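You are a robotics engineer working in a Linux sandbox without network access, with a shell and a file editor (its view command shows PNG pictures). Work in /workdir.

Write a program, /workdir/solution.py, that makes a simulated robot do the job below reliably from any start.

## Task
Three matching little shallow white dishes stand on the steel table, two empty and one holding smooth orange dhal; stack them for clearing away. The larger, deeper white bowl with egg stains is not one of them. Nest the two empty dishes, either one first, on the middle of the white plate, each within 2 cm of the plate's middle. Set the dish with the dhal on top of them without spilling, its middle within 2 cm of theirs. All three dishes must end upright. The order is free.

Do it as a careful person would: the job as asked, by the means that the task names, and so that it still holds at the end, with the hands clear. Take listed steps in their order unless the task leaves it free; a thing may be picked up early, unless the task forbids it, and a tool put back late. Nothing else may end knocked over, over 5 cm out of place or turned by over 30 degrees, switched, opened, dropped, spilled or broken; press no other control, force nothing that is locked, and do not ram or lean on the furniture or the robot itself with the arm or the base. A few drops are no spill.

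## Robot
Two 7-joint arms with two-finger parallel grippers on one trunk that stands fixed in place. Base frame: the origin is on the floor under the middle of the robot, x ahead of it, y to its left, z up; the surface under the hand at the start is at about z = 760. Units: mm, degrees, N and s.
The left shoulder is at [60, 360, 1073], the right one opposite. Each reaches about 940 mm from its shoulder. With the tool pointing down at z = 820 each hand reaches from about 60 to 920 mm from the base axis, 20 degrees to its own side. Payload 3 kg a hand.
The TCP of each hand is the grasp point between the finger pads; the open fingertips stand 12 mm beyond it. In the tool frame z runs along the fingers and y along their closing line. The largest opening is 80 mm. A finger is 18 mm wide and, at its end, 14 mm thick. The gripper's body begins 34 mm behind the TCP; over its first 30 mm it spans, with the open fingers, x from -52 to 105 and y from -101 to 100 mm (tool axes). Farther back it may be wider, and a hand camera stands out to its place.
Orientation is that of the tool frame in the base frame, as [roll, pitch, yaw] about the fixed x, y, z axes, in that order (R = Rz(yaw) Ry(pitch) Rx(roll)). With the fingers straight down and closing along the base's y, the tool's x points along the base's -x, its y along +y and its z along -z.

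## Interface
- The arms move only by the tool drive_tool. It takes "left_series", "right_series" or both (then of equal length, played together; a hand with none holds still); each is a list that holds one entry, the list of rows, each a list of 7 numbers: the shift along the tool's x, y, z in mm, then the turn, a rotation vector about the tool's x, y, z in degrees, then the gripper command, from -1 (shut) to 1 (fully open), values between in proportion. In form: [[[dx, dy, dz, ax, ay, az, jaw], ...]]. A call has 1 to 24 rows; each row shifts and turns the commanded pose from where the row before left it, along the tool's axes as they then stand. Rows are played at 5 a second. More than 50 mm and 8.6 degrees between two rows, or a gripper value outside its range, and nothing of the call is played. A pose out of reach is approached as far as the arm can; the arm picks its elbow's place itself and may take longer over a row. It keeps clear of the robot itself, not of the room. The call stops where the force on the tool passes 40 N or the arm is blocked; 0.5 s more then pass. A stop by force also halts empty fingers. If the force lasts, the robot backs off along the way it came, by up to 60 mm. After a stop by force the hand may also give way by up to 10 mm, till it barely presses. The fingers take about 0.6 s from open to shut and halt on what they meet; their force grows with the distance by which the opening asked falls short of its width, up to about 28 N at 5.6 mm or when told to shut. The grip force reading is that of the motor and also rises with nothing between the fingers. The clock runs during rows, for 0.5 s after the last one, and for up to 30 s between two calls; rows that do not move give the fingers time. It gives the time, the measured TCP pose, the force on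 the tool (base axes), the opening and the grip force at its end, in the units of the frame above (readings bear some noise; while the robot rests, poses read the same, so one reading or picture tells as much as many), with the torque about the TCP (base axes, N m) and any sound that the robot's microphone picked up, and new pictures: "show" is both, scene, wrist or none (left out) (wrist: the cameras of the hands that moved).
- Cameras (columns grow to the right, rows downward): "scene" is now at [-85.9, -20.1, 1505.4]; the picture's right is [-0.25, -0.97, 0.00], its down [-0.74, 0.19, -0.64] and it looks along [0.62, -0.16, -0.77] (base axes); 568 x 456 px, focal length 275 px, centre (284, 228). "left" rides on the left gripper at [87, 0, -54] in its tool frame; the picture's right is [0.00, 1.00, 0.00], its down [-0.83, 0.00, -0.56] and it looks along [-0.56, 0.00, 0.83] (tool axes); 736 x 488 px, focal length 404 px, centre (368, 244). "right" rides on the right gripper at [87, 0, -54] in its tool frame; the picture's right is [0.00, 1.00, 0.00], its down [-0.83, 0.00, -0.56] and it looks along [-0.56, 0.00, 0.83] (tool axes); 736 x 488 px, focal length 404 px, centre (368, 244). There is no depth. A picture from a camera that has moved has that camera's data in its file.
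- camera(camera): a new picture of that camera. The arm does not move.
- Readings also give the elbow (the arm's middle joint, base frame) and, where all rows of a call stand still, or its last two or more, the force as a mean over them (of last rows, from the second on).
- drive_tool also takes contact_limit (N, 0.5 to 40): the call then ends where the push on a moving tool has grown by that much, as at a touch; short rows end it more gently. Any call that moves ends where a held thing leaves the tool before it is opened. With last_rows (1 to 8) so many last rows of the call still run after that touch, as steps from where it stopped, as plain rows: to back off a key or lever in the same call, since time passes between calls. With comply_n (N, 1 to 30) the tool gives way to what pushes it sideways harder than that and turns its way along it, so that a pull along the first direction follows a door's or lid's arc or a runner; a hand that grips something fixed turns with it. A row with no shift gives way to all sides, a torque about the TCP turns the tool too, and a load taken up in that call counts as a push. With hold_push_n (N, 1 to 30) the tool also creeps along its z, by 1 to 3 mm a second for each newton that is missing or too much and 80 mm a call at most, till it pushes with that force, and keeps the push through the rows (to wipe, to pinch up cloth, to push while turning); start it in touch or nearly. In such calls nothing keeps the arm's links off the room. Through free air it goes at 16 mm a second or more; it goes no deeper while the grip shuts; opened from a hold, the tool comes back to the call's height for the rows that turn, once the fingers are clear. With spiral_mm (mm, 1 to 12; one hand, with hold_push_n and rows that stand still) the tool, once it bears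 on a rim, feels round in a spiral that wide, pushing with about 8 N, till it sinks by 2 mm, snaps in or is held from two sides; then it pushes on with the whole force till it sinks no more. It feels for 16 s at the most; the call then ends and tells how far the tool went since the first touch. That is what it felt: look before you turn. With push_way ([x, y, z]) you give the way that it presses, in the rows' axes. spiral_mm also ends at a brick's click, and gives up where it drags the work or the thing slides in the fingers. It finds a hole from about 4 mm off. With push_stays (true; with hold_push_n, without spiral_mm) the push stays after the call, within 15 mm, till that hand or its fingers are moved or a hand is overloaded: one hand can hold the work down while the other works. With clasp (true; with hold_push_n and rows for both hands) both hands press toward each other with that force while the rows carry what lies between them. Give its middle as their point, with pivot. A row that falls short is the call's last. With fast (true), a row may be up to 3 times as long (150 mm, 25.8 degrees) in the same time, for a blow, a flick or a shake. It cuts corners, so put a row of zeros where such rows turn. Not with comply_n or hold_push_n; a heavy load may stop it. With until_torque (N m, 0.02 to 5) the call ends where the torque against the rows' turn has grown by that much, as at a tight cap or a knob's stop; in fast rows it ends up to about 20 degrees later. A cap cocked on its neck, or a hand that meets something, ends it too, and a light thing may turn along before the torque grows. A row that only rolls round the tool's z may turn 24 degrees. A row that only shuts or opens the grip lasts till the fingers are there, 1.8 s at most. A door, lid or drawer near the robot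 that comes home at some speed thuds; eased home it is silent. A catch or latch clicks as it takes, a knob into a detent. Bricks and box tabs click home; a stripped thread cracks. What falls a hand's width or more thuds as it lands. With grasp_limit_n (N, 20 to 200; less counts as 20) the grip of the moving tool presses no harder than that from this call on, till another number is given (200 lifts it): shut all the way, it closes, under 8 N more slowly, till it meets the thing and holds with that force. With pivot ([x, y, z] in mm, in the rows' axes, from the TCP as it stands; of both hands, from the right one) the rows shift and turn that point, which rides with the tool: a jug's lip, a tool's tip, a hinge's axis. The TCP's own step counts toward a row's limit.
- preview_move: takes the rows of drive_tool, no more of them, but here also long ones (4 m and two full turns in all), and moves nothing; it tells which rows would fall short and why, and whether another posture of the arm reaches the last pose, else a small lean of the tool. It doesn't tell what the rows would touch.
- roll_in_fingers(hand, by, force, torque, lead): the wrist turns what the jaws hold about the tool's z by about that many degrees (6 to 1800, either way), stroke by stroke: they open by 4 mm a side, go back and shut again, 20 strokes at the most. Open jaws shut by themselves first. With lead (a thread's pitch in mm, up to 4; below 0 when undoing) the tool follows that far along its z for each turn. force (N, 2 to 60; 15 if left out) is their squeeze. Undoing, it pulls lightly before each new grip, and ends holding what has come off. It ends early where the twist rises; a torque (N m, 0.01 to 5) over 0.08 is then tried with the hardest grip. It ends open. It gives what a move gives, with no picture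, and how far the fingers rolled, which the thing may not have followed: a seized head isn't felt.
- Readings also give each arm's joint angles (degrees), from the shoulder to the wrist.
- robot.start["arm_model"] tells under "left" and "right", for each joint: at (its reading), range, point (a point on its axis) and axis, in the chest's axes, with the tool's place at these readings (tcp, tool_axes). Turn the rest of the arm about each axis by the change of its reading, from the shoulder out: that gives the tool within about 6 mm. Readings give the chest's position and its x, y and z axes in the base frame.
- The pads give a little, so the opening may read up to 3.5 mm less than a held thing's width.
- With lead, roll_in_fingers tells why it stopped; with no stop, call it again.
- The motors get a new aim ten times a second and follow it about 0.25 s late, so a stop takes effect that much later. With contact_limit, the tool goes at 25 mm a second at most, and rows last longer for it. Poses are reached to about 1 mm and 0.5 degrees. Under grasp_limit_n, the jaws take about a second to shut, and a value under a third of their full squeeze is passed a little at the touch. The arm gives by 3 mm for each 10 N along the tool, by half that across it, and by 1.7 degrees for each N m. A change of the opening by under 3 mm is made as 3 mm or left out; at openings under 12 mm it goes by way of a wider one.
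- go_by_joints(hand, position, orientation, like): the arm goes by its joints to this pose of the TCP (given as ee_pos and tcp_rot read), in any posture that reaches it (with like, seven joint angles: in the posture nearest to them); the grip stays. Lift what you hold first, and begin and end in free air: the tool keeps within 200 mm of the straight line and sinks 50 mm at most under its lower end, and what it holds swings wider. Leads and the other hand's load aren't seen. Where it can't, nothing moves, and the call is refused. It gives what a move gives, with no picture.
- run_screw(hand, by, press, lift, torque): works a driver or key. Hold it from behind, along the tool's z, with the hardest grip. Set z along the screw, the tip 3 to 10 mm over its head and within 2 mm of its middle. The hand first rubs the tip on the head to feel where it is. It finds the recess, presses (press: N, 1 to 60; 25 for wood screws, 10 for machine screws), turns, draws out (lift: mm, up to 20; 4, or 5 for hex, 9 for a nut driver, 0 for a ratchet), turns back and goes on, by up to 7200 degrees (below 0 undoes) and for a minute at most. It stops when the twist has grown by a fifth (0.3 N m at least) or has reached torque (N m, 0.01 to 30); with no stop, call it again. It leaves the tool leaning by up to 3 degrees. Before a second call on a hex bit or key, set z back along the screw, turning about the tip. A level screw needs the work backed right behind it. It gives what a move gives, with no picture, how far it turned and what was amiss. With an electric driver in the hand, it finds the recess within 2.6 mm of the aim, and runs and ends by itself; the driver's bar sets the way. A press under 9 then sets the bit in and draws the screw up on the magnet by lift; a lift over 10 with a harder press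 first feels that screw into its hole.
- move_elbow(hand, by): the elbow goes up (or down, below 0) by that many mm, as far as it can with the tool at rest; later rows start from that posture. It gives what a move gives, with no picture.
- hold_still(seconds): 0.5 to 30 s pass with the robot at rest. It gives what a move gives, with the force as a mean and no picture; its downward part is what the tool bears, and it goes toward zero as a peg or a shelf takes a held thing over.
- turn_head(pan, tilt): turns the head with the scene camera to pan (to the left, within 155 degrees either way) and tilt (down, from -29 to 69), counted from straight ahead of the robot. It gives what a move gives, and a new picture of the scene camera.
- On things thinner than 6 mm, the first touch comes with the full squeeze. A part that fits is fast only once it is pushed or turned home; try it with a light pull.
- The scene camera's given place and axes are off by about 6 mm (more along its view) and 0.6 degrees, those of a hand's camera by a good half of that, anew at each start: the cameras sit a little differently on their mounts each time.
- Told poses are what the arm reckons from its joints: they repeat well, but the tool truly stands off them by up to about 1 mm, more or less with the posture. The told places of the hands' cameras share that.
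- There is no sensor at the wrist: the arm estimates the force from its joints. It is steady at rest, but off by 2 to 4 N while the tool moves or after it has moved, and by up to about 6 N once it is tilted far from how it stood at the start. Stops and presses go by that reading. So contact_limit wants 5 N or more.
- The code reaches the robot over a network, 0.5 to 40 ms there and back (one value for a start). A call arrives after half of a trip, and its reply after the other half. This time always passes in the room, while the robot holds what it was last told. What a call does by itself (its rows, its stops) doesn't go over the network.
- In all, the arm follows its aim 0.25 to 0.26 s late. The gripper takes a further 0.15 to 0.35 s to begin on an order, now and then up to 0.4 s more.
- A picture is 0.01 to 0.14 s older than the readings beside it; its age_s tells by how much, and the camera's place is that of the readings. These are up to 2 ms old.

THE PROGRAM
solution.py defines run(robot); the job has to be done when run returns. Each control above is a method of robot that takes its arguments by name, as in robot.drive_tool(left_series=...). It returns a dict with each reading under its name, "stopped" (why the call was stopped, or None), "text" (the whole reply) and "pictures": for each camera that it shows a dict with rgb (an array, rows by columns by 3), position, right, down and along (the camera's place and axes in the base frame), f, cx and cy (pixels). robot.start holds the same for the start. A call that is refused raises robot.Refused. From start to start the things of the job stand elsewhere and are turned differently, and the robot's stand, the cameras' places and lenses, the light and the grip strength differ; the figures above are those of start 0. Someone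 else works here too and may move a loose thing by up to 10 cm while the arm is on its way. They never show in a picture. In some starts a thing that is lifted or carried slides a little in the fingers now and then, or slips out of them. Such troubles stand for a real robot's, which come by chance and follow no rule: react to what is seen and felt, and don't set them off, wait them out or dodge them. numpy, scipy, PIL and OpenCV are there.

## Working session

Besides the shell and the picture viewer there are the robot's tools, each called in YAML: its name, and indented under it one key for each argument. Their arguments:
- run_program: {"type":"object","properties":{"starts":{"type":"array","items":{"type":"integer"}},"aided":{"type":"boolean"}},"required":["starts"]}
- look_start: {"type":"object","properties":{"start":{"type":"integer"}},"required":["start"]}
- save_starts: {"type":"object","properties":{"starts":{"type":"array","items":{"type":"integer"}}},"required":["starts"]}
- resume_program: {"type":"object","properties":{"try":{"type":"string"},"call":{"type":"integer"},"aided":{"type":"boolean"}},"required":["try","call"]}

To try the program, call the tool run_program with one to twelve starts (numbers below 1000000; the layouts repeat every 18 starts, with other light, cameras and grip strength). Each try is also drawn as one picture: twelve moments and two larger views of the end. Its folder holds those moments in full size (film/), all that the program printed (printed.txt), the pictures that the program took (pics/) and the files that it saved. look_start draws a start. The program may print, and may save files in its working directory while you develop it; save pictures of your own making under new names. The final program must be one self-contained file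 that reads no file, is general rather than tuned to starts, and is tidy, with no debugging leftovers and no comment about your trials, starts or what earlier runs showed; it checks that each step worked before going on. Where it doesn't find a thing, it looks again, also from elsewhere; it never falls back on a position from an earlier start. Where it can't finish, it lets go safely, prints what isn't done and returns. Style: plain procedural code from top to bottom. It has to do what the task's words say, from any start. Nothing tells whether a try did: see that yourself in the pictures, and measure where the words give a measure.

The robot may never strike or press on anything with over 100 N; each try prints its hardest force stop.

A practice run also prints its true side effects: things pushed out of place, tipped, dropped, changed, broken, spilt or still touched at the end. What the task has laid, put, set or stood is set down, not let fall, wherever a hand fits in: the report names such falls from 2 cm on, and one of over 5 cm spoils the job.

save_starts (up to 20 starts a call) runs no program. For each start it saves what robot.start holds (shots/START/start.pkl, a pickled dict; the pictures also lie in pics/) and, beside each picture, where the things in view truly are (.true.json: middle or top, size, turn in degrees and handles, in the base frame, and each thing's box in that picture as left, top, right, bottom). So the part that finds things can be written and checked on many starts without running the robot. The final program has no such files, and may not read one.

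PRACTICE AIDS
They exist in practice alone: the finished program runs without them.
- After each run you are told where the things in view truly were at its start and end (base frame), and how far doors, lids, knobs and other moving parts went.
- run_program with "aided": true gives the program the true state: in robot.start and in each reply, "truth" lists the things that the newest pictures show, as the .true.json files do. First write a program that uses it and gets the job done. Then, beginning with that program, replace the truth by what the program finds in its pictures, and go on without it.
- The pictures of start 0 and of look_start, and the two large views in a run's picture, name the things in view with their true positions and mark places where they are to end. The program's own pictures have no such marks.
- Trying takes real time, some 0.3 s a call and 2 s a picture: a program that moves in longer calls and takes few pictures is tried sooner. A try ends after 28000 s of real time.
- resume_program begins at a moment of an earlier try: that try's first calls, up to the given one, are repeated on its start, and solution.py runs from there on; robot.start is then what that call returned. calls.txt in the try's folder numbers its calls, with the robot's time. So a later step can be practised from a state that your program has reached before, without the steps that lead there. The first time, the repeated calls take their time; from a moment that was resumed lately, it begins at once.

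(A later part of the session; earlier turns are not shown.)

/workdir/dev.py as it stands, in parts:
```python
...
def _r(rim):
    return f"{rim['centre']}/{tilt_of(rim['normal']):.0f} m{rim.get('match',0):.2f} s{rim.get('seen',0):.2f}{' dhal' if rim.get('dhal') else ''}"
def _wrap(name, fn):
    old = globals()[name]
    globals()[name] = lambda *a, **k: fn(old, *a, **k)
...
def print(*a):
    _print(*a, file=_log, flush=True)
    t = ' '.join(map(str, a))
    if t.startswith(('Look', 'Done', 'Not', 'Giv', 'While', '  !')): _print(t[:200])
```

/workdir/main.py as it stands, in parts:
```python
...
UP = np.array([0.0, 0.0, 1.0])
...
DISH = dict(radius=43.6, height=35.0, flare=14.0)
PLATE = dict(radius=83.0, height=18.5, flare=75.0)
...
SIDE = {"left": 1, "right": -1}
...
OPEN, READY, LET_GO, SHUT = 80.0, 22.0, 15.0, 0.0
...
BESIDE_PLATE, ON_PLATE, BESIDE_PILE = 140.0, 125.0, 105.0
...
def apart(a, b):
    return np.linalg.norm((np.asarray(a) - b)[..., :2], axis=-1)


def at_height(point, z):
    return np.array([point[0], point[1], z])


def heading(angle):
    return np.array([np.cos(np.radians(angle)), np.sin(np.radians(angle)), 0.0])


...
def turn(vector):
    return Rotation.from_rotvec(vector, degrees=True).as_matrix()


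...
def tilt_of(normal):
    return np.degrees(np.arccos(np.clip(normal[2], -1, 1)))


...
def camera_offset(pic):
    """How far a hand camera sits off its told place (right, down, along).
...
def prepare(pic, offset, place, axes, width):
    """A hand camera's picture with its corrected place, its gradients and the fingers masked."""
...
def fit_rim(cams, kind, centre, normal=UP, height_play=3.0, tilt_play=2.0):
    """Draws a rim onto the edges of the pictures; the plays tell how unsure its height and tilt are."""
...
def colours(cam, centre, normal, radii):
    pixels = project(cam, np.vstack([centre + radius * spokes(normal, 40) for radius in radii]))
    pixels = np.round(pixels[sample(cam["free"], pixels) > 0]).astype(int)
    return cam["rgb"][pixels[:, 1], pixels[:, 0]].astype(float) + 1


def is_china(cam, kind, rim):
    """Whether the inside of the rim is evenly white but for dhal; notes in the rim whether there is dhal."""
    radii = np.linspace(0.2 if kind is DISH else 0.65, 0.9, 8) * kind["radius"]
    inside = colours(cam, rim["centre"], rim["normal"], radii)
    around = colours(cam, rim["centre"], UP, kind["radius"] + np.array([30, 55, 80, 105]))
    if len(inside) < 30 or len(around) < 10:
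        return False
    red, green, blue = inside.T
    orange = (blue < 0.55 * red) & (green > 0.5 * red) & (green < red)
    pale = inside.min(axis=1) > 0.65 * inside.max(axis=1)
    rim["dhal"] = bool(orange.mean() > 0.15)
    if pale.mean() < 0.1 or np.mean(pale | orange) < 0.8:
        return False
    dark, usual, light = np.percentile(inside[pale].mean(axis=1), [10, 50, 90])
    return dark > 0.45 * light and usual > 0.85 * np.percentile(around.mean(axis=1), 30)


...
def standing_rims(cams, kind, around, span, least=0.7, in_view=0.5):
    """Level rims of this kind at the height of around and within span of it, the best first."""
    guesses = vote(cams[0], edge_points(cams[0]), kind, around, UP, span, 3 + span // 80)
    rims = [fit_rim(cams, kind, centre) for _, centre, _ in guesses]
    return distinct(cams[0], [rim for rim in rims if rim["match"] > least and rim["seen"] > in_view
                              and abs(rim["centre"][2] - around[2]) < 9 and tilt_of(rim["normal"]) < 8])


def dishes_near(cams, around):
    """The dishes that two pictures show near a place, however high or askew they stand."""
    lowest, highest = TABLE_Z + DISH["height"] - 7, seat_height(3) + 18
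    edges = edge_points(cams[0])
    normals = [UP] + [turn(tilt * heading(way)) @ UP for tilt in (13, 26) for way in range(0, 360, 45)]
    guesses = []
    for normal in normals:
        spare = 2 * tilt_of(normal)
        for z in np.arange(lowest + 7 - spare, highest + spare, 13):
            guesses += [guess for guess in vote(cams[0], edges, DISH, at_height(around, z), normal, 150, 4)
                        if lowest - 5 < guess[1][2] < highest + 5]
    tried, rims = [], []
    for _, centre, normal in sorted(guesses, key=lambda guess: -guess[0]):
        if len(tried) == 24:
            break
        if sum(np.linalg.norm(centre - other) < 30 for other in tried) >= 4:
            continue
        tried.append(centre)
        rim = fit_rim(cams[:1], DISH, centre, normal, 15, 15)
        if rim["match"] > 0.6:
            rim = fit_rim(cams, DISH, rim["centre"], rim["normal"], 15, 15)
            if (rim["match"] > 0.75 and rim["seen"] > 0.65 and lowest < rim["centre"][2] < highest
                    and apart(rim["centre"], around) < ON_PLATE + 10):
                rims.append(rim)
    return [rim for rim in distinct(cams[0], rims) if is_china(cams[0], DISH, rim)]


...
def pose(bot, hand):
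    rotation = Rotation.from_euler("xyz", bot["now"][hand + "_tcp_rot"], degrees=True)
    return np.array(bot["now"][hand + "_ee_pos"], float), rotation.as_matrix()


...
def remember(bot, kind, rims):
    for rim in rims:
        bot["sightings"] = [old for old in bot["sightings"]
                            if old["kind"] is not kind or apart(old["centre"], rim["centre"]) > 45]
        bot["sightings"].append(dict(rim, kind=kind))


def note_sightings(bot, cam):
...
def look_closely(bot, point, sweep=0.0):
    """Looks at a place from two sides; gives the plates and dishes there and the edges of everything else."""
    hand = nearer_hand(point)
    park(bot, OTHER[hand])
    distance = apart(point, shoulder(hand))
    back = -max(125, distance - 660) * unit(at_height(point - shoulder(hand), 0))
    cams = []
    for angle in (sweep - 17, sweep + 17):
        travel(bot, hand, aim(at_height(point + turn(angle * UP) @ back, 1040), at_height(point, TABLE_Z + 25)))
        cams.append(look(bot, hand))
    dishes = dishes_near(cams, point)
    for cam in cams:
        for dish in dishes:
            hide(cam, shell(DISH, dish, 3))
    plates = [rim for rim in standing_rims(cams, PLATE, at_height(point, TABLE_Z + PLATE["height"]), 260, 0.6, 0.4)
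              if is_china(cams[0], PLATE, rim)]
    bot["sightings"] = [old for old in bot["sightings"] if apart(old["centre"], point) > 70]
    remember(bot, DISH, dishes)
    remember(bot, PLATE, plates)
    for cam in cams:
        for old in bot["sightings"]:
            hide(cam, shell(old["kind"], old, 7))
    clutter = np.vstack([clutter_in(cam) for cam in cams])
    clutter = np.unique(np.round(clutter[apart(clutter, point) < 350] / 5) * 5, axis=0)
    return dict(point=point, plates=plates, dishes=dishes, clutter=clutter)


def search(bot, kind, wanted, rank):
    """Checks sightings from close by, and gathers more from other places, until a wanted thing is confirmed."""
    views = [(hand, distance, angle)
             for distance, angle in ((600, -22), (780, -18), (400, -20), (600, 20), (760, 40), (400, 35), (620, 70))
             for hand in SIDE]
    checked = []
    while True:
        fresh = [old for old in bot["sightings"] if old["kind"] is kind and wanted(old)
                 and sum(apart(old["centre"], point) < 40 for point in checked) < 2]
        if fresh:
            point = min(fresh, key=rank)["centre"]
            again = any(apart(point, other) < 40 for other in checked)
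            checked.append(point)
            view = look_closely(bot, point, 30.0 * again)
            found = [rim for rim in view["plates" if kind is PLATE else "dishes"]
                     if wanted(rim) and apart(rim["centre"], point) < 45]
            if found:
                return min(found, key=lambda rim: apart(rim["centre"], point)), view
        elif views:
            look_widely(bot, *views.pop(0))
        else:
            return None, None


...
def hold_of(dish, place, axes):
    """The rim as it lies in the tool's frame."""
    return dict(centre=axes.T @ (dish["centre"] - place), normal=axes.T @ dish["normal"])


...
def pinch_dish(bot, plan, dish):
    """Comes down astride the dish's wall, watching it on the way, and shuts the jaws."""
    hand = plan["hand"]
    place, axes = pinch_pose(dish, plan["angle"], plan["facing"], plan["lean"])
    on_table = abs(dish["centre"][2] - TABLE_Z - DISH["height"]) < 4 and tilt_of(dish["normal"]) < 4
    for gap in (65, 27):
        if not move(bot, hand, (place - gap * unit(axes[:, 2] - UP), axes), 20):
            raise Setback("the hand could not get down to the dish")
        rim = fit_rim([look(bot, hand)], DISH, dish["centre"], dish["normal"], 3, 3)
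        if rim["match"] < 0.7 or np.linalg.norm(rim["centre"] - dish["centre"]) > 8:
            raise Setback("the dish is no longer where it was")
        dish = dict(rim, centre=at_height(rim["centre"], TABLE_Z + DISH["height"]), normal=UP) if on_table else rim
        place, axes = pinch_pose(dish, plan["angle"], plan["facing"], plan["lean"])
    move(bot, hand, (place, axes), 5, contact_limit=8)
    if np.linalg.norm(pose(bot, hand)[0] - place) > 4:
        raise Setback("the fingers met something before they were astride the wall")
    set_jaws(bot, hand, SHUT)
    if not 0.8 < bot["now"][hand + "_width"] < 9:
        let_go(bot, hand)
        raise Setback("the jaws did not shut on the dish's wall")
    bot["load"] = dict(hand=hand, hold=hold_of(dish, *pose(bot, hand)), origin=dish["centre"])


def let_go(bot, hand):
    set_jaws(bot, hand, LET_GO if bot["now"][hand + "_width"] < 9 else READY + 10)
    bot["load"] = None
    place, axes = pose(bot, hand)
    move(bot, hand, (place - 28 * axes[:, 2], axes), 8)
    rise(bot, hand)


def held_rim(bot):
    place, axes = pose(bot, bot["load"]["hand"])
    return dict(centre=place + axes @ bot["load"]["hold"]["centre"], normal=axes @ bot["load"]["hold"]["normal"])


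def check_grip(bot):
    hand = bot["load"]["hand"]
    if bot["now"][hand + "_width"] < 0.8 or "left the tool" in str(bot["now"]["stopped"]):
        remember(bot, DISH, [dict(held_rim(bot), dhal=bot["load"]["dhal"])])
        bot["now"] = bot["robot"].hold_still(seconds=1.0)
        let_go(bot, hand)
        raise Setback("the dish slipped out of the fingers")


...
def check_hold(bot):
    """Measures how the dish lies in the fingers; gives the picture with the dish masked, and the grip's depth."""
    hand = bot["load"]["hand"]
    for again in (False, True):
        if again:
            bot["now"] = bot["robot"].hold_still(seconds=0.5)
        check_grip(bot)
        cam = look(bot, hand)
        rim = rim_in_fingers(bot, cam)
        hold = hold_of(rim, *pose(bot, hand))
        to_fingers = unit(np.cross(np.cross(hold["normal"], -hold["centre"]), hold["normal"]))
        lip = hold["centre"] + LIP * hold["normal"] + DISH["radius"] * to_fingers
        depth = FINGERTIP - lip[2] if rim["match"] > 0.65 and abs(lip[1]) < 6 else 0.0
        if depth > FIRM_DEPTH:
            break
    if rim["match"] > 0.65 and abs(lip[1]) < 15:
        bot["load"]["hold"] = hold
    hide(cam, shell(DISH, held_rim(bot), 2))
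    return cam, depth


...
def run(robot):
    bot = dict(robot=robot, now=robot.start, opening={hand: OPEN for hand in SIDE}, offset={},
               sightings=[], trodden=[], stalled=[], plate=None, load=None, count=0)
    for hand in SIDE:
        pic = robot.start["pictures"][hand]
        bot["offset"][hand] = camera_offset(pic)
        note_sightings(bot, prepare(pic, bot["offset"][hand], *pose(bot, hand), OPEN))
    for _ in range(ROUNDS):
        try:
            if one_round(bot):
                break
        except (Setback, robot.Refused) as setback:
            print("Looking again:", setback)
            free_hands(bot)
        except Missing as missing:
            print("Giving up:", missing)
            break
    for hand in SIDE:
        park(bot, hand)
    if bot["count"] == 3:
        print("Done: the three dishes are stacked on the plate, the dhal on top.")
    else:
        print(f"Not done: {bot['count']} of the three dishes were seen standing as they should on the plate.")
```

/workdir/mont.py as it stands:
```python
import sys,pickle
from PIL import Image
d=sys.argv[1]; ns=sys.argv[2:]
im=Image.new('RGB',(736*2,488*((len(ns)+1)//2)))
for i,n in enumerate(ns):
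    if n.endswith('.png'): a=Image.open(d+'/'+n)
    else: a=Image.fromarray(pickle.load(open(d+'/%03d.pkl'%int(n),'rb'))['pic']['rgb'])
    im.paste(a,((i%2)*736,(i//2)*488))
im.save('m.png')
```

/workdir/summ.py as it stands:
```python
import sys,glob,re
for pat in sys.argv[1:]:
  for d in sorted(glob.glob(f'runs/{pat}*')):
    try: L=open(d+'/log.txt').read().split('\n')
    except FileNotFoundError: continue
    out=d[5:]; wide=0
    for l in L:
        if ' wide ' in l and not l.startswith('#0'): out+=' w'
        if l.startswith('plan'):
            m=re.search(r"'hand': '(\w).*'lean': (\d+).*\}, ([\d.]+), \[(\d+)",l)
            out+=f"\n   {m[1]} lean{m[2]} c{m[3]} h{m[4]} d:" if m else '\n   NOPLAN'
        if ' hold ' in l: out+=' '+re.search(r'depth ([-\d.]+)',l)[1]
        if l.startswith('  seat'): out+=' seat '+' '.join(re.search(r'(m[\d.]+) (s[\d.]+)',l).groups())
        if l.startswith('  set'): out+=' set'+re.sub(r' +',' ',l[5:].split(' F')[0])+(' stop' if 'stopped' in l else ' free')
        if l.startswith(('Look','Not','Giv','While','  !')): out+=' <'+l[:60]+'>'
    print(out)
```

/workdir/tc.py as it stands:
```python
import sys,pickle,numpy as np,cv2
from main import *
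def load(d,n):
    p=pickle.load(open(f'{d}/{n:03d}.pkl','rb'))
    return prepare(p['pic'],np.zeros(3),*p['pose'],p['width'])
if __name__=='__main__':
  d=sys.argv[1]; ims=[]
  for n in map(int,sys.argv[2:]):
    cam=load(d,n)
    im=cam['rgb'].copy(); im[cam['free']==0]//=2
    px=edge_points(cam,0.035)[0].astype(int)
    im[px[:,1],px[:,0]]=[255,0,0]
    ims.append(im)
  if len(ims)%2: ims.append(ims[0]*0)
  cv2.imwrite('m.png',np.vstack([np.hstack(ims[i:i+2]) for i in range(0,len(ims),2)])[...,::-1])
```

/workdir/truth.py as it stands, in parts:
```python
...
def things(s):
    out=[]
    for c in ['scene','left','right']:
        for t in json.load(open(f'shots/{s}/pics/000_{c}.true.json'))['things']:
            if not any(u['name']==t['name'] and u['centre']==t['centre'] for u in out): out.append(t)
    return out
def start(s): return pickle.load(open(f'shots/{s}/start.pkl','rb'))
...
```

run_program:
  starts: [19,20,21,27,30,34]
  aided: true

```text
start 19: the program ran to its end; ended at 221 s after 152 calls; force stops 0; side effects: none; picture: runs/016_start19/film.png
truly, at the start (base frame, mm): dhal dish middle [821.0, 146.0, 778.0], turned 166.0 degrees; used plate middle [762.0, -96.0, 770.0], turned 85.0 degrees; dhal dish middle [518.0, 105.0, 778.0], turned -8.0 degrees; dhal dish middle [510.0, -129.0, 778.0], turned -7.0 degrees; dough crumb middle [670.0, 315.0, 761.0], turned -90.0 degrees; dough crumb middle [691.0, 314.0, 761.0], turned -90.0 degrees; fried crumb middle [745.0, 371.0, 761.0], turned -90.0 degrees; egg middle [504.0, 512.0, 856.0], turned 1.0 degrees; egg middle [562.0, 544.0, 820.0], turned 135.0 degrees; egg middle [627.0, 519.0, 786.0], turned -135.0 degrees; egg middle [678.0, 510.0, 785.0], turned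 119.0 degrees; egg middle [533.0, 571.0, 840.0], turned -20.0 degrees; blue paper slip middle [786.0, 435.0, 760.0], its own corners [[779.0, 465.0, 760.0], [768.0, 409.0, 760.0], [793.0, 405.0, 760.0], [804.0, 461.0, 760.0]], 100% lying open; square steel pan middle [840.0, 426.0, 810.0], turned -124.0 degrees; steel basin middle [603.0, 561.0, 822.0], turned -90.0 degrees; oil brush middle [750.0, -345.0, 766.0], turned -78.0 degrees
truly, at the end (base frame, mm): dhal dish middle [766.0, -97.0, 784.0], turned -119.0 degrees; used plate middle [762.0, -96.0, 770.0], turned 85.0 degrees; dhal dish middle [766.0, -98.0, 804.0], turned -53.0 degrees; dhal dish middle [766.0, -99.0, 824.0], turned 30.0 degrees; egg middle [504.0, 512.0, 856.0], turned 1.0 degrees; egg middle [533.0, 571.0, 840.0], turned -20.0 degrees; egg middle [562.0, 544.0, 820.0], turned 135.0 degrees; egg middle [522.0, 633.0, 826.0], turned 90.0 degrees; steel turner middle [550.0, -600.0, 770.0], turned -90.0 degrees; egg middle [565.0, 609.0, 820.0], turned -18.0 degrees; steel basin middle [603.0, 561.0, 822.0], turned -90.0 degrees; egg middle [558.0, 659.0, 827.0], turned 163.0 degrees; egg middle [627.0, 519.0, 786.0], turned -135.0 degrees; egg middle [610.0, 629.0, 822.0], turned 93.0 degrees; egg middle [610.0, 670.0, 838.0], turned -32.0 degrees; egg middle [658.0, 551.0, 785.0], turned 64.0 degrees
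  !drop row 2 of 6
Looking again: the dish slipped out of the fingers
  !drop row 2 of 7
Looking again: the dish slipped out of the fingers
Done: the three dishes are stacked on the plate, the dhal on top.

start 20: the program ran to its end; ended at 266 s after 179 calls; force stops 0; side effects: none; picture: runs/016_start20/film.png
truly, at the start (base frame, mm): dhal dish middle [693.0, 218.0, 778.0], turned -153.0 degrees; used plate middle [599.0, -12.0, 770.0], turned 176.0 degrees; dhal dish middle [351.0, 190.0, 778.0], turned -177.0 degrees; dhal dish middle [439.0, -216.0, 778.0], turned -106.0 degrees; dough crumb middle [520.0, 365.0, 761.0], turned -90.0 degrees; dough crumb middle [541.0, 364.0, 761.0], turned -90.0 degrees; fried crumb middle [595.0, 421.0, 761.0], turned -90.0 degrees; square steel pan middle [690.0, 476.0, 810.0], turned -124.0 degrees; egg middle [354.0, 562.0, 856.0], turned 1.0 degrees; blue paper slip middle [636.0, 485.0, 760.0], its own corners [[629.0, 515.0, 760.0], [618.0, 459.0, 760.0], [643.0, 455.0, 760.0], [654.0, 511.0, 760.0]], 100% lying open; egg middle [528.0, 560.0, 785.0], turned 119.0 degrees; egg middle [477.0, 569.0, 786.0], turned -135.0 degrees; egg middle [429.0, 573.0, 785.0], turned 149.0 degrees; egg middle [413.0, 594.0, 820.0], turned 135.0 degrees; steel tongs middle [745.0, -76.0, 775.0], turned -93.0 degrees; steel basin middle [454.0, 611.0, 822.0], turned -90.0 degrees
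truly, at the end (base frame, mm): dhal dish middle [596.0, -19.0, 784.0], turned -136.0 degrees; used plate middle [598.0, -18.0, 770.0], turned 177.0 degrees; dhal dish middle [596.0, -18.0, 804.0], turned 153.0 degrees; dhal dish middle [596.0, -18.0, 824.0], turned -74.0 degrees; egg middle [354.0, 562.0, 856.0], turned 1.0 degrees; egg middle [384.0, 621.0, 840.0], turned -20.0 degrees; egg middle [413.0, 594.0, 820.0], turned 135.0 degrees; steel turner middle [400.0, -550.0, 770.0], turned -90.0 degrees; egg middle [349.0, 640.0, 823.0], turned -55.0 degrees; egg middle [429.0, 573.0, 785.0], turned 149.0 degrees; steel basin middle [454.0, 611.0, 822.0], turned -90.0 degrees; egg middle [477.0, 569.0, 786.0], turned -135.0 degrees; egg middle [415.0, 659.0, 820.0], turned -18.0 degrees; egg middle [372.0, 683.0, 826.0], turned 90.0 degrees; egg middle [453.0, 614.0, 786.0], turned 80.0 degrees; egg middle [528.0, 560.0, 785.0], turned 119.0 degrees
  !drop row 0 of 6
Looking again: the dish slipped out of the fingers
  !drop row 1 of 7
Looking again: the dish slipped out of the fingers
Done: the three dishes are stacked on the plate, the dhal on top.

start 21: the program ran to its end; ended at 327 s after 240 calls; force stops 0; side effects: none; picture: runs/016_start21/film.png
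truly, at the start (base frame, mm): dhal dish middle [750.0, 100.0, 778.0], turned -90.0 degrees; used plate middle [726.0, -54.0, 770.0], turned -82.0 degrees; dhal dish middle [515.0, -15.0, 778.0], turned 45.0 degrees; dhal dish middle [533.0, -284.0, 778.0], turned 48.0 degrees; dough crumb middle [670.0, 265.0, 761.0], turned -90.0 degrees; dough crumb middle [691.0, 264.0, 761.0], turned -90.0 degrees; fried crumb middle [745.0, 321.0, 761.0], turned -90.0 degrees; egg middle [504.0, 462.0, 856.0], turned 1.0 degrees; square steel pan middle [840.0, 376.0, 810.0], turned -124.0 degrees; blue paper slip middle [786.0, 385.0, 760.0], its own corners [[779.0, 415.0, 760.0], [768.0, 359.0, 760.0], [793.0, 355.0, 760.0], [804.0, 411.0, 760.0]], 100% lying open; egg middle [678.0, 460.0, 785.0], turned 119.0 degrees; egg middle [627.0, 469.0, 786.0], turned -135.0 degrees; egg middle [562.0, 494.0, 820.0], turned 135.0 degrees; steel basin middle [604.0, 511.0, 822.0], turned -90.0 degrees; egg middle [658.0, 501.0, 785.0], turned 64.0 degrees; egg middle [534.0, 521.0, 840.0], turned -20.0 degrees
truly, at the end (base frame, mm): dhal dish middle [725.0, -56.0, 784.0], turned -87.0 degrees; used plate middle [726.0, -54.0, 770.0], turned -82.0 degrees; dhal dish middle [725.0, -57.0, 804.0], turned -92.0 degrees; dhal dish middle [726.0, -57.0, 824.0], turned 79.0 degrees; egg middle [504.0, 462.0, 856.0], turned 1.0 degrees; egg middle [534.0, 521.0, 840.0], turned -20.0 degrees; egg middle [562.0, 494.0, 820.0], turned 135.0 degrees; egg middle [522.0, 583.0, 826.0], turned 90.0 degrees; egg middle [565.0, 559.0, 820.0], turned -18.0 degrees; egg middle [559.0, 609.0, 827.0], turned 163.0 degrees; steel basin middle [604.0, 511.0, 822.0], turned -90.0 degrees; egg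 middle [611.0, 579.0, 822.0], turned 93.0 degrees; steel turner middle [550.0, -650.0, 770.0], turned -90.0 degrees; egg middle [610.0, 620.0, 838.0], turned -32.0 degrees; egg middle [627.0, 469.0, 786.0], turned -135.0 degrees; egg middle [643.0, 549.0, 786.0], turned -30.0 degrees
  !drop row 1 of 6
Looking again: the dish slipped out of the fingers
  !drop row 3 of 7
Looking again: the dish slipped out of the fingers
Done: the three dishes are stacked on the plate, the dhal on top.

start 27: the program ran to its end; ended at 298 s after 213 calls; force stops 0; side effects: none; picture: runs/016_start27/film.png
truly, at the start (base frame, mm): dhal dish middle [887.0, 109.0, 778.0], turned 46.0 degrees; used plate middle [794.0, -75.0, 770.0], turned -84.0 degrees; dhal dish middle [591.0, 81.0, 778.0], turned 133.0 degrees; dhal dish middle [589.0, -425.0, 778.0], turned -91.0 degrees; dough crumb middle [720.0, 265.0, 761.0], turned -90.0 degrees; dough crumb middle [741.0, 264.0, 761.0], turned -90.0 degrees; fried crumb middle [795.0, 321.0, 761.0], turned -90.0 degrees; egg middle [554.0, 462.0, 856.0], turned 1.0 degrees; egg middle [728.0, 460.0, 785.0], turned 119.0 degrees; square steel pan middle [890.0, 376.0, 810.0], turned -124.0 degrees; egg middle [677.0, 469.0, 786.0], turned -135.0 degrees; blue paper slip middle [836.0, 385.0, 760.0], its own corners [[829.0, 415.0, 760.0], [818.0, 359.0, 760.0], [843.0, 355.0, 760.0], [854.0, 411.0, 760.0]], 100% lying open; egg middle [612.0, 494.0, 820.0], turned 135.0 degrees; steel basin middle [653.0, 511.0, 822.0], turned -90.0 degrees; egg middle [583.0, 521.0, 840.0], turned -20.0 degrees; egg middle [708.0, 501.0, 785.0], turned 64.0 degrees
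truly, at the end (base frame, mm): dhal dish middle [803.0, -66.0, 784.0], turned 51.0 degrees; used plate middle [794.0, -75.0, 770.0], turned -84.0 degrees; dhal dish middle [801.0, -66.0, 804.0], turned 117.0 degrees; dhal dish middle [801.0, -67.0, 824.0], turned -91.0 degrees; egg middle [554.0, 462.0, 856.0], turned 1.0 degrees; egg middle [583.0, 521.0, 840.0], turned -20.0 degrees; egg middle [572.0, 583.0, 826.0], turned 90.0 degrees; egg middle [612.0, 494.0, 820.0], turned 135.0 degrees; egg middle [615.0, 559.0, 820.0], turned -18.0 degrees; egg middle [608.0, 609.0, 827.0], turned 163.0 degrees; steel basin middle [653.0, 511.0, 822.0], turned -90.0 degrees; egg middle [649.0, 431.0, 785.0], turned 173.0 degrees; steel turner middle [600.0, -650.0, 770.0], turned -90.0 degrees; egg middle [660.0, 579.0, 822.0], turned 93.0 degrees; egg middle [653.0, 514.0, 786.0], turned 80.0 degrees; egg middle [660.0, 620.0, 838.0], turned -32.0 degrees
  !drop row 0 of 6
Looking again: the dish slipped out of the fingers
  !drop row 3 of 7
Looking again: the dish slipped out of the fingers
Looking again: the dish is no longer where it was
  !play right [ 775.  -109.5  834.1] goal [ 774.9 -110.2  834.2] stopped in row 7 (right hand): the held thing left the tool; the commanded pose is now the measured one [17.8, 49.8, 0.5, 81.3, 13.0, 4
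Looking again: the dish slipped out of the fingers
Done: the three dishes are stacked on the plate, the dhal on top.

start 30: the program ran to its end; ended at 244 s after 148 calls; force stops 0; side effects: none; picture: runs/016_start30/film.png
truly, at the start (base frame, mm): dhal dish middle [884.0, 187.0, 778.0], turned -93.0 degrees; used plate middle [780.0, 0.0, 770.0], turned -90.0 degrees; dhal dish middle [587.0, 98.0, 778.0], turned -155.0 degrees; dhal dish middle [584.0, -310.0, 778.0], turned 65.0 degrees; dough crumb middle [720.0, 365.0, 761.0], turned -90.0 degrees; egg middle [554.0, 562.0, 856.0], turned 1.0 degrees; oil brush middle [800.0, -295.0, 766.0], turned -78.0 degrees; egg middle [612.0, 594.0, 820.0], turned 135.0 degrees; egg middle [583.0, 621.0, 840.0], turned -20.0 degrees; steel turner middle [600.0, -550.0, 770.0], turned -90.0 degrees; egg middle [677.0, 569.0, 786.0], turned -135.0 degrees; steel tongs middle [945.0, -76.0, 775.0], turned -93.0 degrees; steel basin middle [653.0, 611.0, 822.0], turned -90.0 degrees; steel oil dish middle [940.0, -290.0, 784.0], turned -90.0 degrees; egg middle [728.0, 560.0, 785.0], turned 119.0 degrees; egg middle [653.0, 614.0, 786.0], turned 80.0 degrees
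truly, at the end (base frame, mm): dhal dish middle [828.0, 94.0, 788.0], turned -106.0 degrees; used plate middle [780.0, -1.0, 770.0], turned -90.0 degrees; dhal dish middle [780.0, 4.0, 784.0], turned -136.0 degrees; dhal dish middle [584.0, -310.0, 778.0], turned 65.0 degrees; egg middle [554.0, 562.0, 856.0], turned 1.0 degrees; egg middle [583.0, 621.0, 840.0], turned -20.0 degrees; egg middle [612.0, 594.0, 820.0], turned 135.0 degrees; steel turner middle [600.0, -550.0, 770.0], turned -90.0 degrees; egg middle [615.0, 659.0, 820.0], turned -18.0 degrees; steel basin middle [653.0, 611.0, 822.0], turned -90.0 degrees
truly, parts that move: kitchen scale tare button slides from 0 (shut) to 2 (open) mm: -0 at the start, -0 to -0 on the way, -0 at the end
  !drop row 0 of 6
Looking again: the dish slipped out of the fingers
  !drop row 2 of 7
Looking again: the dish slipped out of the fingers
Giving up: the next dish was not found
Not done: 1 of the three dishes were seen standing as they should on the plate.

start 34: the program ran to its end; ended at 203 s after 140 calls; force stops 0; side effects: none; picture: runs/016_start34/film.png
truly, at the start (base frame, mm): dhal dish middle [831.0, 185.0, 778.0], turned -51.0 degrees; used plate middle [800.0, -61.0, 770.0], turned 12.0 degrees; dhal dish middle [570.0, 47.0, 778.0], turned 104.0 degrees; dhal dish middle [597.0, -179.0, 778.0], turned 82.0 degrees; dough crumb middle [720.0, 365.0, 761.0], turned -90.0 degrees; dough crumb middle [741.0, 364.0, 761.0], turned -90.0 degrees; oil brush middle [800.0, -295.0, 766.0], turned -78.0 degrees; egg middle [554.0, 562.0, 856.0], turned 1.0 degrees; fried crumb middle [795.0, 421.0, 761.0], turned -90.0 degrees; egg middle [613.0, 594.0, 820.0],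 turned 135.0 degrees; egg middle [677.0, 569.0, 786.0], turned -135.0 degrees; steel oil dish middle [940.0, -290.0, 784.0], turned -90.0 degrees; egg middle [728.0, 560.0, 785.0], turned 119.0 degrees; egg middle [584.0, 620.0, 840.0], turned -20.0 degrees; steel basin middle [654.0, 611.0, 822.0], turned -90.0 degrees; blue paper slip middle [836.0, 485.0, 760.0], its own corners [[829.0, 515.0, 760.0], [818.0, 459.0, 760.0], [843.0, 455.0, 760.0], [854.0, 511.0, 760.0]], 100% lying open
truly, at the end (base frame, mm): dhal dish middle [800.0, -60.0, 784.0], turned -52.0 degrees; used plate middle [800.0, -61.0, 770.0], turned 12.0 degrees; dhal dish middle [800.0, -59.0, 804.0], turned 145.0 degrees; dhal dish middle [800.0, -59.0, 824.0], turned 51.0 degrees; egg middle [554.0, 562.0, 856.0], turned 1.0 degrees; egg middle [584.0, 620.0, 840.0], turned -20.0 degrees; steel turner middle [600.0, -550.0, 770.0], turned -90.0 degrees; egg middle [613.0, 594.0, 820.0], turned 135.0 degrees; egg middle [649.0, 531.0, 785.0], turned 173.0 degrees; egg middle [615.0, 659.0, 820.0], turned -18.0 degrees; steel basin middle [654.0, 611.0, 822.0], turned -90.0 degrees
  !drop row 0 of 6
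Looking again: the dish slipped out of the fingers
  !drop row 3 of 7
Done: the three dishes are stacked on the plate, the dhal on top.
```

```bash
cd /workdir && cut -c1-230 runs/016_start30/log.txt | grep -v "carry\|hold" | sed -n '12,30p'; for s in 19 20 21 27 34; do grep -A1 "slipped" runs/016_start$s/log.txt | grep close | cut -c1-200; done; grep -c . /dev/null; python3 summ.py 016_start21 016_start27 | cut -c1-200
```

```text
  set True [ 0.4 -0.2 -2.1] F [0.0, 0.6, 3.3] None
t94.6 #20 close [779.  -1.] P ['[778.7  -1.3 782.1]/1 m0.98 s1.00'] D ['[778.6   2.7 803.6]/1 m0.99 s1.00'] cpu1.8
t104.8 #22 close [889. 191.] P ['[780.4  -0.2 778. ]/0 m1.00 s0.60'] D ['[884.2 187.3 792.4]/1 m0.95 s1.00'] cpu2.2
plan ({'hand': 'left', 'angle': 180, 'facing': -1, 'lean': 14.0, 'yaw': 255}, 1.3, [16, 16, 58, 58, 42]) [778.6   2.7 821. ] cpu0.1
  !drop row 2 of 7
Looking again: the dish slipped out of the fingers
t140.7 #30 close [779.  -1.] P ['[778.8  -1.3 781.2]/1 m0.92 s1.00'] D ['[779.2   3.3 802.2]/1 m1.00 s1.00'] cpu1.8
#31 wide ['P[779.   1.]0.92', 'D[ 585. -308.]0.85', 'D[787.   3.]0.82']
#32 wide ['P[781.  -0.]0.97', 'D[ 583. -311.]1.00', 'D[788.   8.]0.88']
#33 wide ['D[ 583. -311.]1.00', 'P[778.   2.]0.94', 'D[782.   4.]0.83']
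#34 wide ['D[ 583. -311.]1.00', 'P[779.  -1.]0.95', 'D[782.   5.]1.00']
#35 wide ['D[ 583. -311.]1.00', 'P[779.  -1.]0.95', 'D[782.   5.]1.00', 'D[735.  27.]0.88']
#36 wide ['P[779.  -1.]0.95', 'D[782.   5.]1.00', 'D[735.  27.]0.88', 'D[ 585. -311.]1.00', 'D[743. -28.]0.81']
#37 wide ['P[779.  -1.]0.95', 'D[782.   5.]1.00', 'D[735.  27.]0.88', 'D[ 585. -311.]1.00', 'D[743. -28.]0.81']
#38 wide ['P[779.  -1.]0.95', 'D[782.   5.]1.00', 'D[735.  27.]0.88', 'D[743. -28.]0.81', 'D[ 585. -309.]1.00', 'D[ 630. -866.]0.83']
t196.4 #40 close [ 630. -866.] P [] D [] cpu1.5
#41 wide ['P[779.  -1.]0.95', 'D[782.   5.]1.00', 'D[735.  27.]0.88', 'D[743. -28.]0.81', 'D[ 585. -309.]1.00']
#42 wide ['P[779.  -1.]0.95', 'D[782.   5.]1.00', 'D[735.  27.]0.88', 'D[743. -28.]0.81', 'D[ 585. -309.]1.00', 'P[ 912. -587.]0.57', 'D[ 637. -887.]0.74']
t214.2 #44 close [ 637. -887.] P [] D [] cpu1.4
t53.2 #12 close [761. -96.] P ['[761.1 -96.5 781.3]/1 m0.98 s0.92'] D ['[765.3  25.4 802.3]/24 m0.96 s1.00'] cpu1.8
t140.5 #29 close [761. -97.] P ['[761.6 -97.  781.2]/1 m0.96 s0.89'] D ['[766.  -97.7 800.6]/1 m1.00 s1.00', '[672.7 -17.1 803.5]/24 m0.99 s1.00'] cpu1.6
t52.4 #12 close [599. -13.] P ['[598.6 -13.8 782.4]/0 m1.00 s0.91'] D ['[646.6  99.6 798.4]/4 m0.93 s0.97'] cpu1.7
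t187.9 #40 close [597. -19.] P ['[597.8 -18.7 781.9]/0 m1.00 s0.91'] D ['[503.2  61.4 796.5]/3 m1.00 s1.00', '[596.6 -19.7 801.7]/1 m1.00 s1.00'] cpu2.0
t48.6 #12 close [725. -55.] P ['[725.  -54.7 781.3]/1 m1.00 s0.80'] D ['[728.6  20.6 814.3]/9 m0.99 s1.00'] cpu1.9
t166.0 #39 close [725. -55.] P ['[725.  -54.9 782.1]/1 m0.98 s0.66'] D ['[715.1  20.3 815. ]/9 m1.00 s1.00', '[747.4 -65.5 801.6]/1 m0.98 s1.00'] cpu1.9
t53.2 #12 close [795. -75.] P ['[794.6 -75.1 782.5]/2 m1.00 s0.96'] D ['[856.8  41.8 797.9]/1 m1.00 s0.91'] cpu1.5
t147.7 #34 close [795. -75.] P ['[794.6 -75.1 783.7]/1 m0.94 s0.76'] D ['[763.  -53.2 839.5]/1 m1.00 s1.00'] cpu1.5
t255.4 #58 close [795. -76.] P ['[795.2 -75.3 782.5]/1 m0.99 s0.80'] D ['[802.9 -65.9 822. ]/2 m0.97 s1.00'] cpu1.7
t52.6 #12 close [800. -61.] P ['[798.9 -61.3 782.4]/0 m1.00 s1.00'] D [] cpu1.9
0
016_start21
   l lean14 c0.5 h16 d: 15.9 15.7 <  !drop row 1 of 6> <Looking again: the dish slipped out of the fingers>
   r lean14 c0.0 h47 d: 14.7 14.5 set True [-0.3 0.4 0.8] stop
   l lean14 c1.0 h16 d: 14.5 14.5 14.5 seat m1.00 s0.49 set True [ 0.7 0.2 -0.1] stop
   l lean14 c1.4 h16 d: 15.5 15.2 <  !drop row 3 of 7> <Looking again: the dish slipped out of the fingers>
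   l lean14 c0.0 h56 d: 16.0 15.8 set True [ 0.3 -0. 0.7] stop
   r lean14 c0.0 h36 d: 15.3 14.6 seat m1.00 s0.56 set True [0.6 0.2 0.5] stop
   r lean14 c0.1 h16 d: 14.7 16.4 15.4 seat m0.95 s0.43 set True [ 0.9 -0.1 0.9] stop
   l lean14 c1.0 h16 d: 15.1 14.5 14.7 seat m0.90 s0.45 set True [ 0.7 0.1 -0. ] stop
016_start27
   l lean14 c7.2 h16 d: 15.8 15.8 <  !drop row 0 of 6> <Looking again: the dish slipped out of the fingers>
   l lean14 c6.1 h16 d: 13.4 14.0 12.6 seat m0.97 s0.49 set True [0.6 0.3 0.8] stop w
   r lean14 c1.4 h16 d: 16.3 16.2 <  !drop row 3 of 7> <Looking again: the dish slipped out of the fingers>
   r lean14 c0.0 h72 d: 15.3 15.4 set True [0.2 0.1 1.6] stop
   r lean14 c0.1 h16 d: <Looking again: the dish is no longer where it was>
   r lean14 c0.4 h16 d: 16.7 16.8 <  !play right [ 775.  -109.5  834.1] goal [ 774.9 -110.2  83> <Looking again: the dish slipped out of the fingers>
   r lean14 c3.5 h16 d: 16.2 16.5 16.5 seat m0.79 s0.40 set True [0.7 0. 1.3] stop
```

```bash
cd /workdir && python3 mont.py runs/016_start30 29 30 31 34 && cat > td.py <<'E'
import sys,numpy as np
import main; from main import *
from tc import load
np.set_printoptions(precision=1,suppress=True)
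cams=[load('runs/016_start30',n) for n in (29,30)]
for way in range(0,360,45):
  for t in (13,26):
    r=fit_rim(cams,DISH,np.array([833,103,803.]),turn(t*heading(way))@UP,15,15)
    if r['match']>0.6: print(way,t,r['centre'],tilt_of(r['normal']).round(),round(r['match'],2),round(r['seen'],2),is_china(cams[0],DISH,r))
E
python3 td.py
```

```text
135 26 [832.7 101.6 803.7] 29.0 0.96 1.0 False
```

View /workdir/m.png

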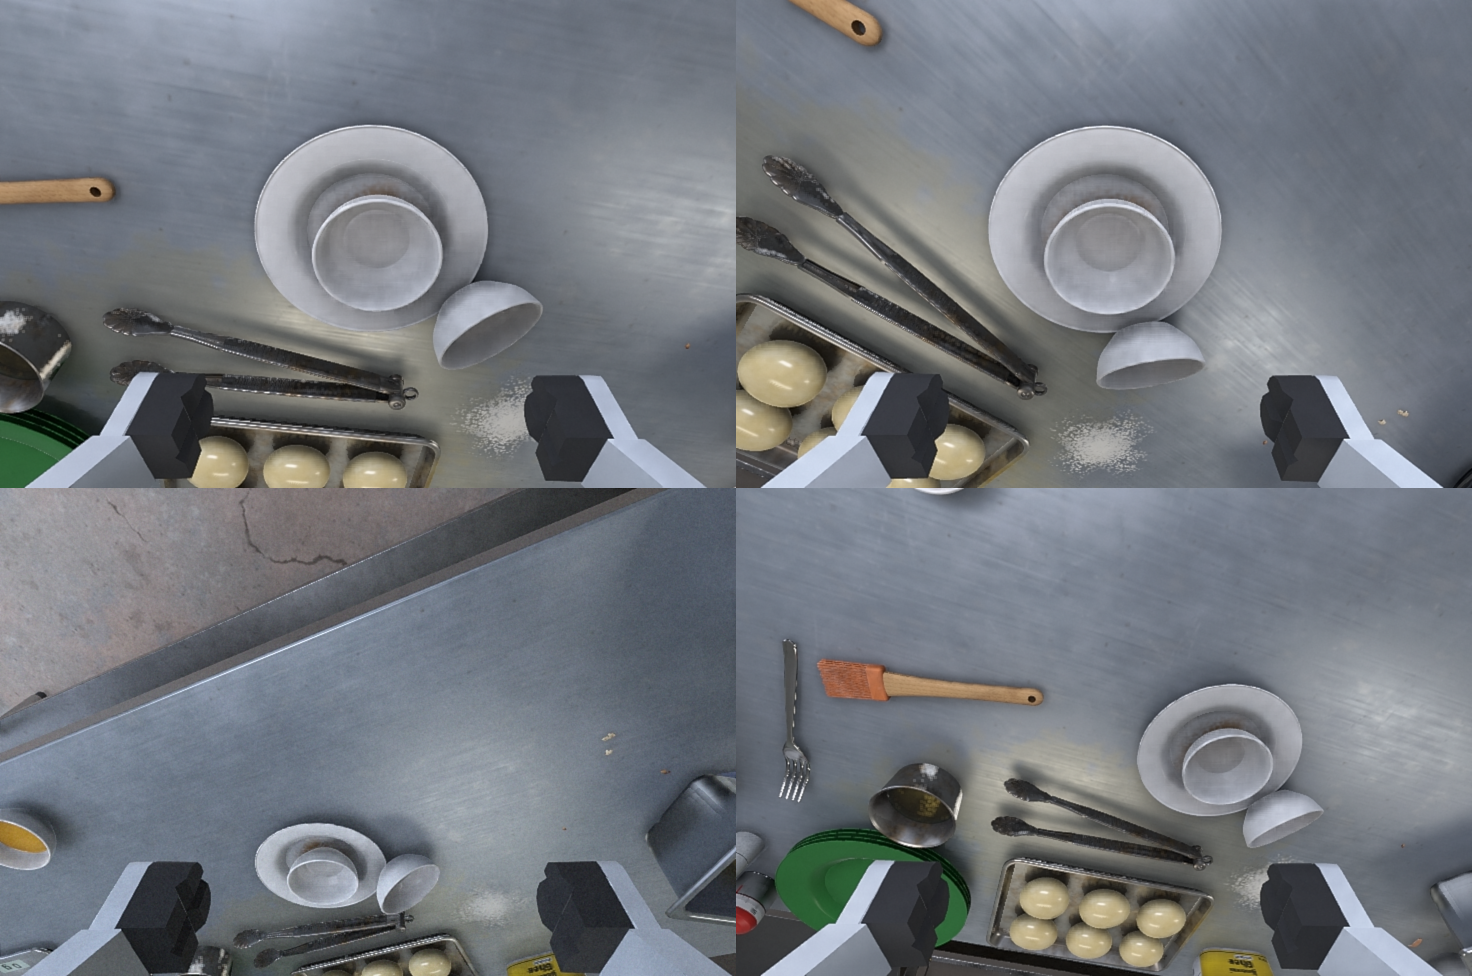

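```bash
cd /workdir && cat > tw.py <<'E'
import sys,glob,pickle,numpy as np
import main; from main import *
from tc import load
import truth
np.set_printoptions(precision=1,suppress=True)
def vals(cam,rim,kind=DISH):
    radii = np.linspace(0.2, 0.9, 8) * kind["radius"]
    inside = colours(cam, rim["centre"], rim["normal"], radii)
    around = colours(cam, rim["centre"], UP, kind["radius"] + np.array([30, 55, 80, 105]))
    if len(inside)<30: return None
    r,g,b=inside.T
    orange = (b < 0.55 * r) & (g > 0.5 * r) & (g < r)
    pale = inside.min(axis=1) > 0.65 * inside.max(axis=1)
    if pale.sum()<3: return None
    d,u,l=np.percentile(inside[pale].mean(axis=1), [10, 50, 90])
    return np.round([np.mean(pale|orange),d/l,u/np.percentile(around.mean(axis=1),30)],2)
cams=[load('runs/016_start30',n) for n in (29,30)]
r=fit_rim(cams,DISH,np.array([833,103,803.]),turn(26*heading(135))@UP,15,15)
print('leaning',[vals(c,r).tolist() for c in cams])
old=main.is_china; main.is_china=lambda *a:True
print([(x['centre'],round(x['match'],2)) for x in dishes_near(cams,np.array([779,-1,780.]))])
# all level rim candidates in start pictures, real or not
real=[];false=[]
for s in range(0,54,2):
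    st=truth.start(s); T=truth.things(s)
    for h in SIDE:
        pic=st['pictures'][h]; bot=dict(now=st)
        cam=prepare(pic,camera_offset(pic),*pose(bot,h),80)
        for rim in standing_rims([cam],DISH,at_height(cam["position"]+400*cam["along"],795),600,0.72):
            v=vals(cam,rim)
            if v is None: continue
            near=min(T,key=lambda t:apart(t[1][:2],rim['centre'][:2])) if not isinstance(T[0],dict) else None
            if near is None:
                n=min(T,key=lambda t:apart(np.array(t.get('middle',[0,0,0])),rim['centre'])); name=n['name']; d=apart(np.array(n.get('middle',[0,0,0])),rim['centre'])
            else: name=near[0]; d=apart(near[1][:2],rim['centre'][:2])
            (real if 'dhal' in name and d<15 else false).append((name,v))
print('real min',np.min([v for _,v in real],0),len(real))
for n,v in false:
    if v[0]>=0.8 and v[1]>0.4: print(n,v.tolist())
E
cat truth.py | head -20; python3 tw.py 2>&1 | tail -30
```

```text
import json,pickle,glob
def things(s):
    out=[]
    for c in ['scene','left','right']:
        for t in json.load(open(f'shots/{s}/pics/000_{c}.true.json'))['things']:
            if not any(u['name']==t['name'] and u['centre']==t['centre'] for u in out): out.append(t)
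    return out
def start(s): return pickle.load(open(f'shots/{s}/start.pkl','rb'))
if __name__=='__main__':
  for s in range(18):
    d=start(s)
    print(s,d['left_ee_pos'],d['left_tcp_rot'],d['right_ee_pos'],d['right_tcp_rot'],d['head pan, tilt'],d['chest position'],d['pictures']['scene']['position'],d['pictures']['scene']['f'],d['pictures']['left']['f'])
    for t in sorted(things(s),key=lambda t:t['name']):
        if t['name'] not in('egg',): print('    ',t['name'],t['centre'],t.get('size'),t.get('yaw'),t.get('foot_top_z'))
leaning [[1.0, 0.84, 0.79], [1.0, 0.83, 0.89]]
[(array([779.2,   3.3, 802.2]), np.float64(1.0))]
Traceback (most recent call last):
  File "/workdir/tw.py", line 37, in <module>
    print('real min',np.min([v for _,v in real],0),len(real))
                     ~~~~~~^^^^^^^^^^^^^^^^^^^^^^^
ValueError: zero-size array to reduction operation minimum which has no identity
```

```bash
cd /workdir && sed -i "s/t.get('middle',\[0,0,0\])/t['centre']/; s/n.get('middle',\[0,0,0\])/n['centre']/" tw.py && sed -i "s/; name=n\['name'\]; d=apart(np.array(n.get.*$/; name=n['name']; d=apart(np.array(n['centre']),rim['centre'])/" tw.py && python3 tw.py 2>&1 | tail -24
```

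```text
dhal dish [1.0, 0.52, 0.84]
used plate [0.86, 0.49, 2.12]
used plate [0.99, 0.57, 1.74]
used plate [0.92, 0.7, 1.58]
oil brush [0.94, 0.49, 2.28]
dhal dish [1.0, 0.53, 2.2]
steel tongs [1.0, 0.62, 2.05]
used plate [0.88, 0.77, 1.89]
used plate [0.81, 0.5, 2.42]
steel turner [1.0, 0.76, 1.01]
steel tongs [1.0, 0.82, 2.06]
steel tongs [0.99, 0.59, 2.04]
steel tongs [0.91, 0.72, 2.04]
steel tongs [0.87, 0.71, 2.27]
used plate [0.9, 0.76, 2.03]
steel oil dish [0.92, 0.55, 2.27]
used plate [0.93, 0.74, 1.47]
used plate [0.95, 0.76, 2.05]
steel tongs [1.0, 0.59, 2.74]
used plate [0.89, 0.79, 1.92]
used plate [0.91, 0.79, 1.65]
oil brush [1.0, 0.41, 0.67]
used plate [0.93, 0.74, 1.57]
steel oil dish [0.99, 0.54, 3.04]
```

```bash
cd /workdir && python3 - <<'E'
s=open('main.py').read()
def rep(a,b):
    global s
    assert s.count(a)==1,(a,s.count(a))
    s=s.replace(a,b)
rep('usual > 0.85 * np.percentile','usual > 0.7 * np.percentile')
rep('''    normals = [UP] + [turn(tilt * heading(way)) @ UP for tilt in (13, 26) for way in range(0, 360, 45)]''',
'''    normals = [turn(tilt * heading(way)) @ UP
               for tilt, every in ((0, 360), (12, 45), (26, 24)) for way in range(0, 360, every)]''')
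rep('if len(tried) == 24:','if len(tried) == 32:')
rep('''    bot["sightings"] = [old for old in bot["sightings"] if apart(old["centre"], point) > 70]
    remember(bot, DISH, dishes)
    remember(bot, PLATE, plates)
''','''    bot["sightings"] = [old for old in bot["sightings"]
                        if apart(old["centre"], point) > (ON_PLATE if old["kind"] is DISH else 70)]
    remember(bot, DISH, dishes)
    remember(bot, PLATE, plates)
''')
rep('''        elif views:
''','''        elif kind is DISH and bot["lost_at"]:
            look_closely(bot, bot["lost_at"].pop())
        elif views:
''')
rep('''        remember(bot, DISH, [dict(held_rim(bot), dhal=bot["load"]["dhal"])])
        bot["now"] = bot["robot"].hold_still(seconds=1.0)
        let_go(bot, hand)
''','''        bot["lost_at"] = [held_rim(bot)["centre"], bot["load"]["last_seen"]]
        bot["now"] = bot["robot"].hold_still(seconds=1.0)
        let_go(bot, hand)
''')
rep('''        bot["load"]["hold"] = hold
''','''        bot["load"].update(hold=hold, last_seen=rim["centre"])
''')
rep('''    bot["load"] = dict(hand=hand, hold=hold_of(dish, *pose(bot, hand)), origin=dish["centre"])''',
'''    bot["load"] = dict(hand=hand, hold=hold_of(dish, *pose(bot, hand)), origin=dish["centre"], last_seen=dish["centre"])''')
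rep('trodden=[], stalled=[],','trodden=[], lost_at=[], stalled=[],')
open('main.py','w').write(s)
E
cat > te.py <<'E'
import time
from tc import *
np.set_printoptions(precision=1,suppress=True)
cams=[load('runs/016_start30',n) for n in (29,30)]
t=time.process_time()
print([(x['centre'],tilt_of(x['normal']).round(),round(x['match'],2)) for x in dishes_near(cams,np.array([779,-1,780.]))],time.process_time()-t)
E
python3 te.py; grep -n "" runs/016_start30/calls.txt | sed -n 84,96p
cat > look.py <<'E'

def run(robot):
    bot = dict(robot=robot, now=robot.start, opening={hand: OPEN for hand in SIDE}, offset={h: camera_offset(robot.start['pictures'][h]) for h in SIDE},
               sightings=[], trodden=[], lost_at=[], stalled=[], plate=None, load=None, count=0)
    tr = robot.start['truth']; tr = tr['things'] if isinstance(tr, dict) else tr
    known = {'steel basin': (603, 561), 'oil brush': (750, -345), 'steel turner': (550, -600), 'square steel pan': (840, 426)}
    t = next(t for t in tr if t['name'] in known); off = np.array(t['centre'][:2]) - known[t['name']]
    def china(old, cam, kind, rim):
        ok = old(cam, kind, rim)
        if kind is DISH: print('  !cand', _r(rim), ok)
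        return ok
    _wrap('is_china', china)
    for p in ((890, -340), (1000, 520)):
        v = look_closely(bot, np.array([*(p + off), 795.]))
        print('  !found', p, len(v['dishes']), len(v['plates']))
E
cat main.py dev.py look.py > solution.py
```

```text
[(array([779.2,   3.3, 802.2]), np.float64(1.0), np.float64(1.0))] 2.353619111
84:84 121.5 s camera
85:85 121.6 s camera
86:86 123.6 s drive_tool
87:87 124.7 s drive_tool
88:88 126.2 s hold_still
89:89 127.9 s drive_tool
90:90 129.2 s drive_tool
91:91 130.5 s drive_tool
92:92 132.4 s drive_tool
93:93 135.6 s go_by_joints
94:94 139.1 s go_by_joints
95:95 139.1 s camera
96:96 140.7 s go_by_joints
```

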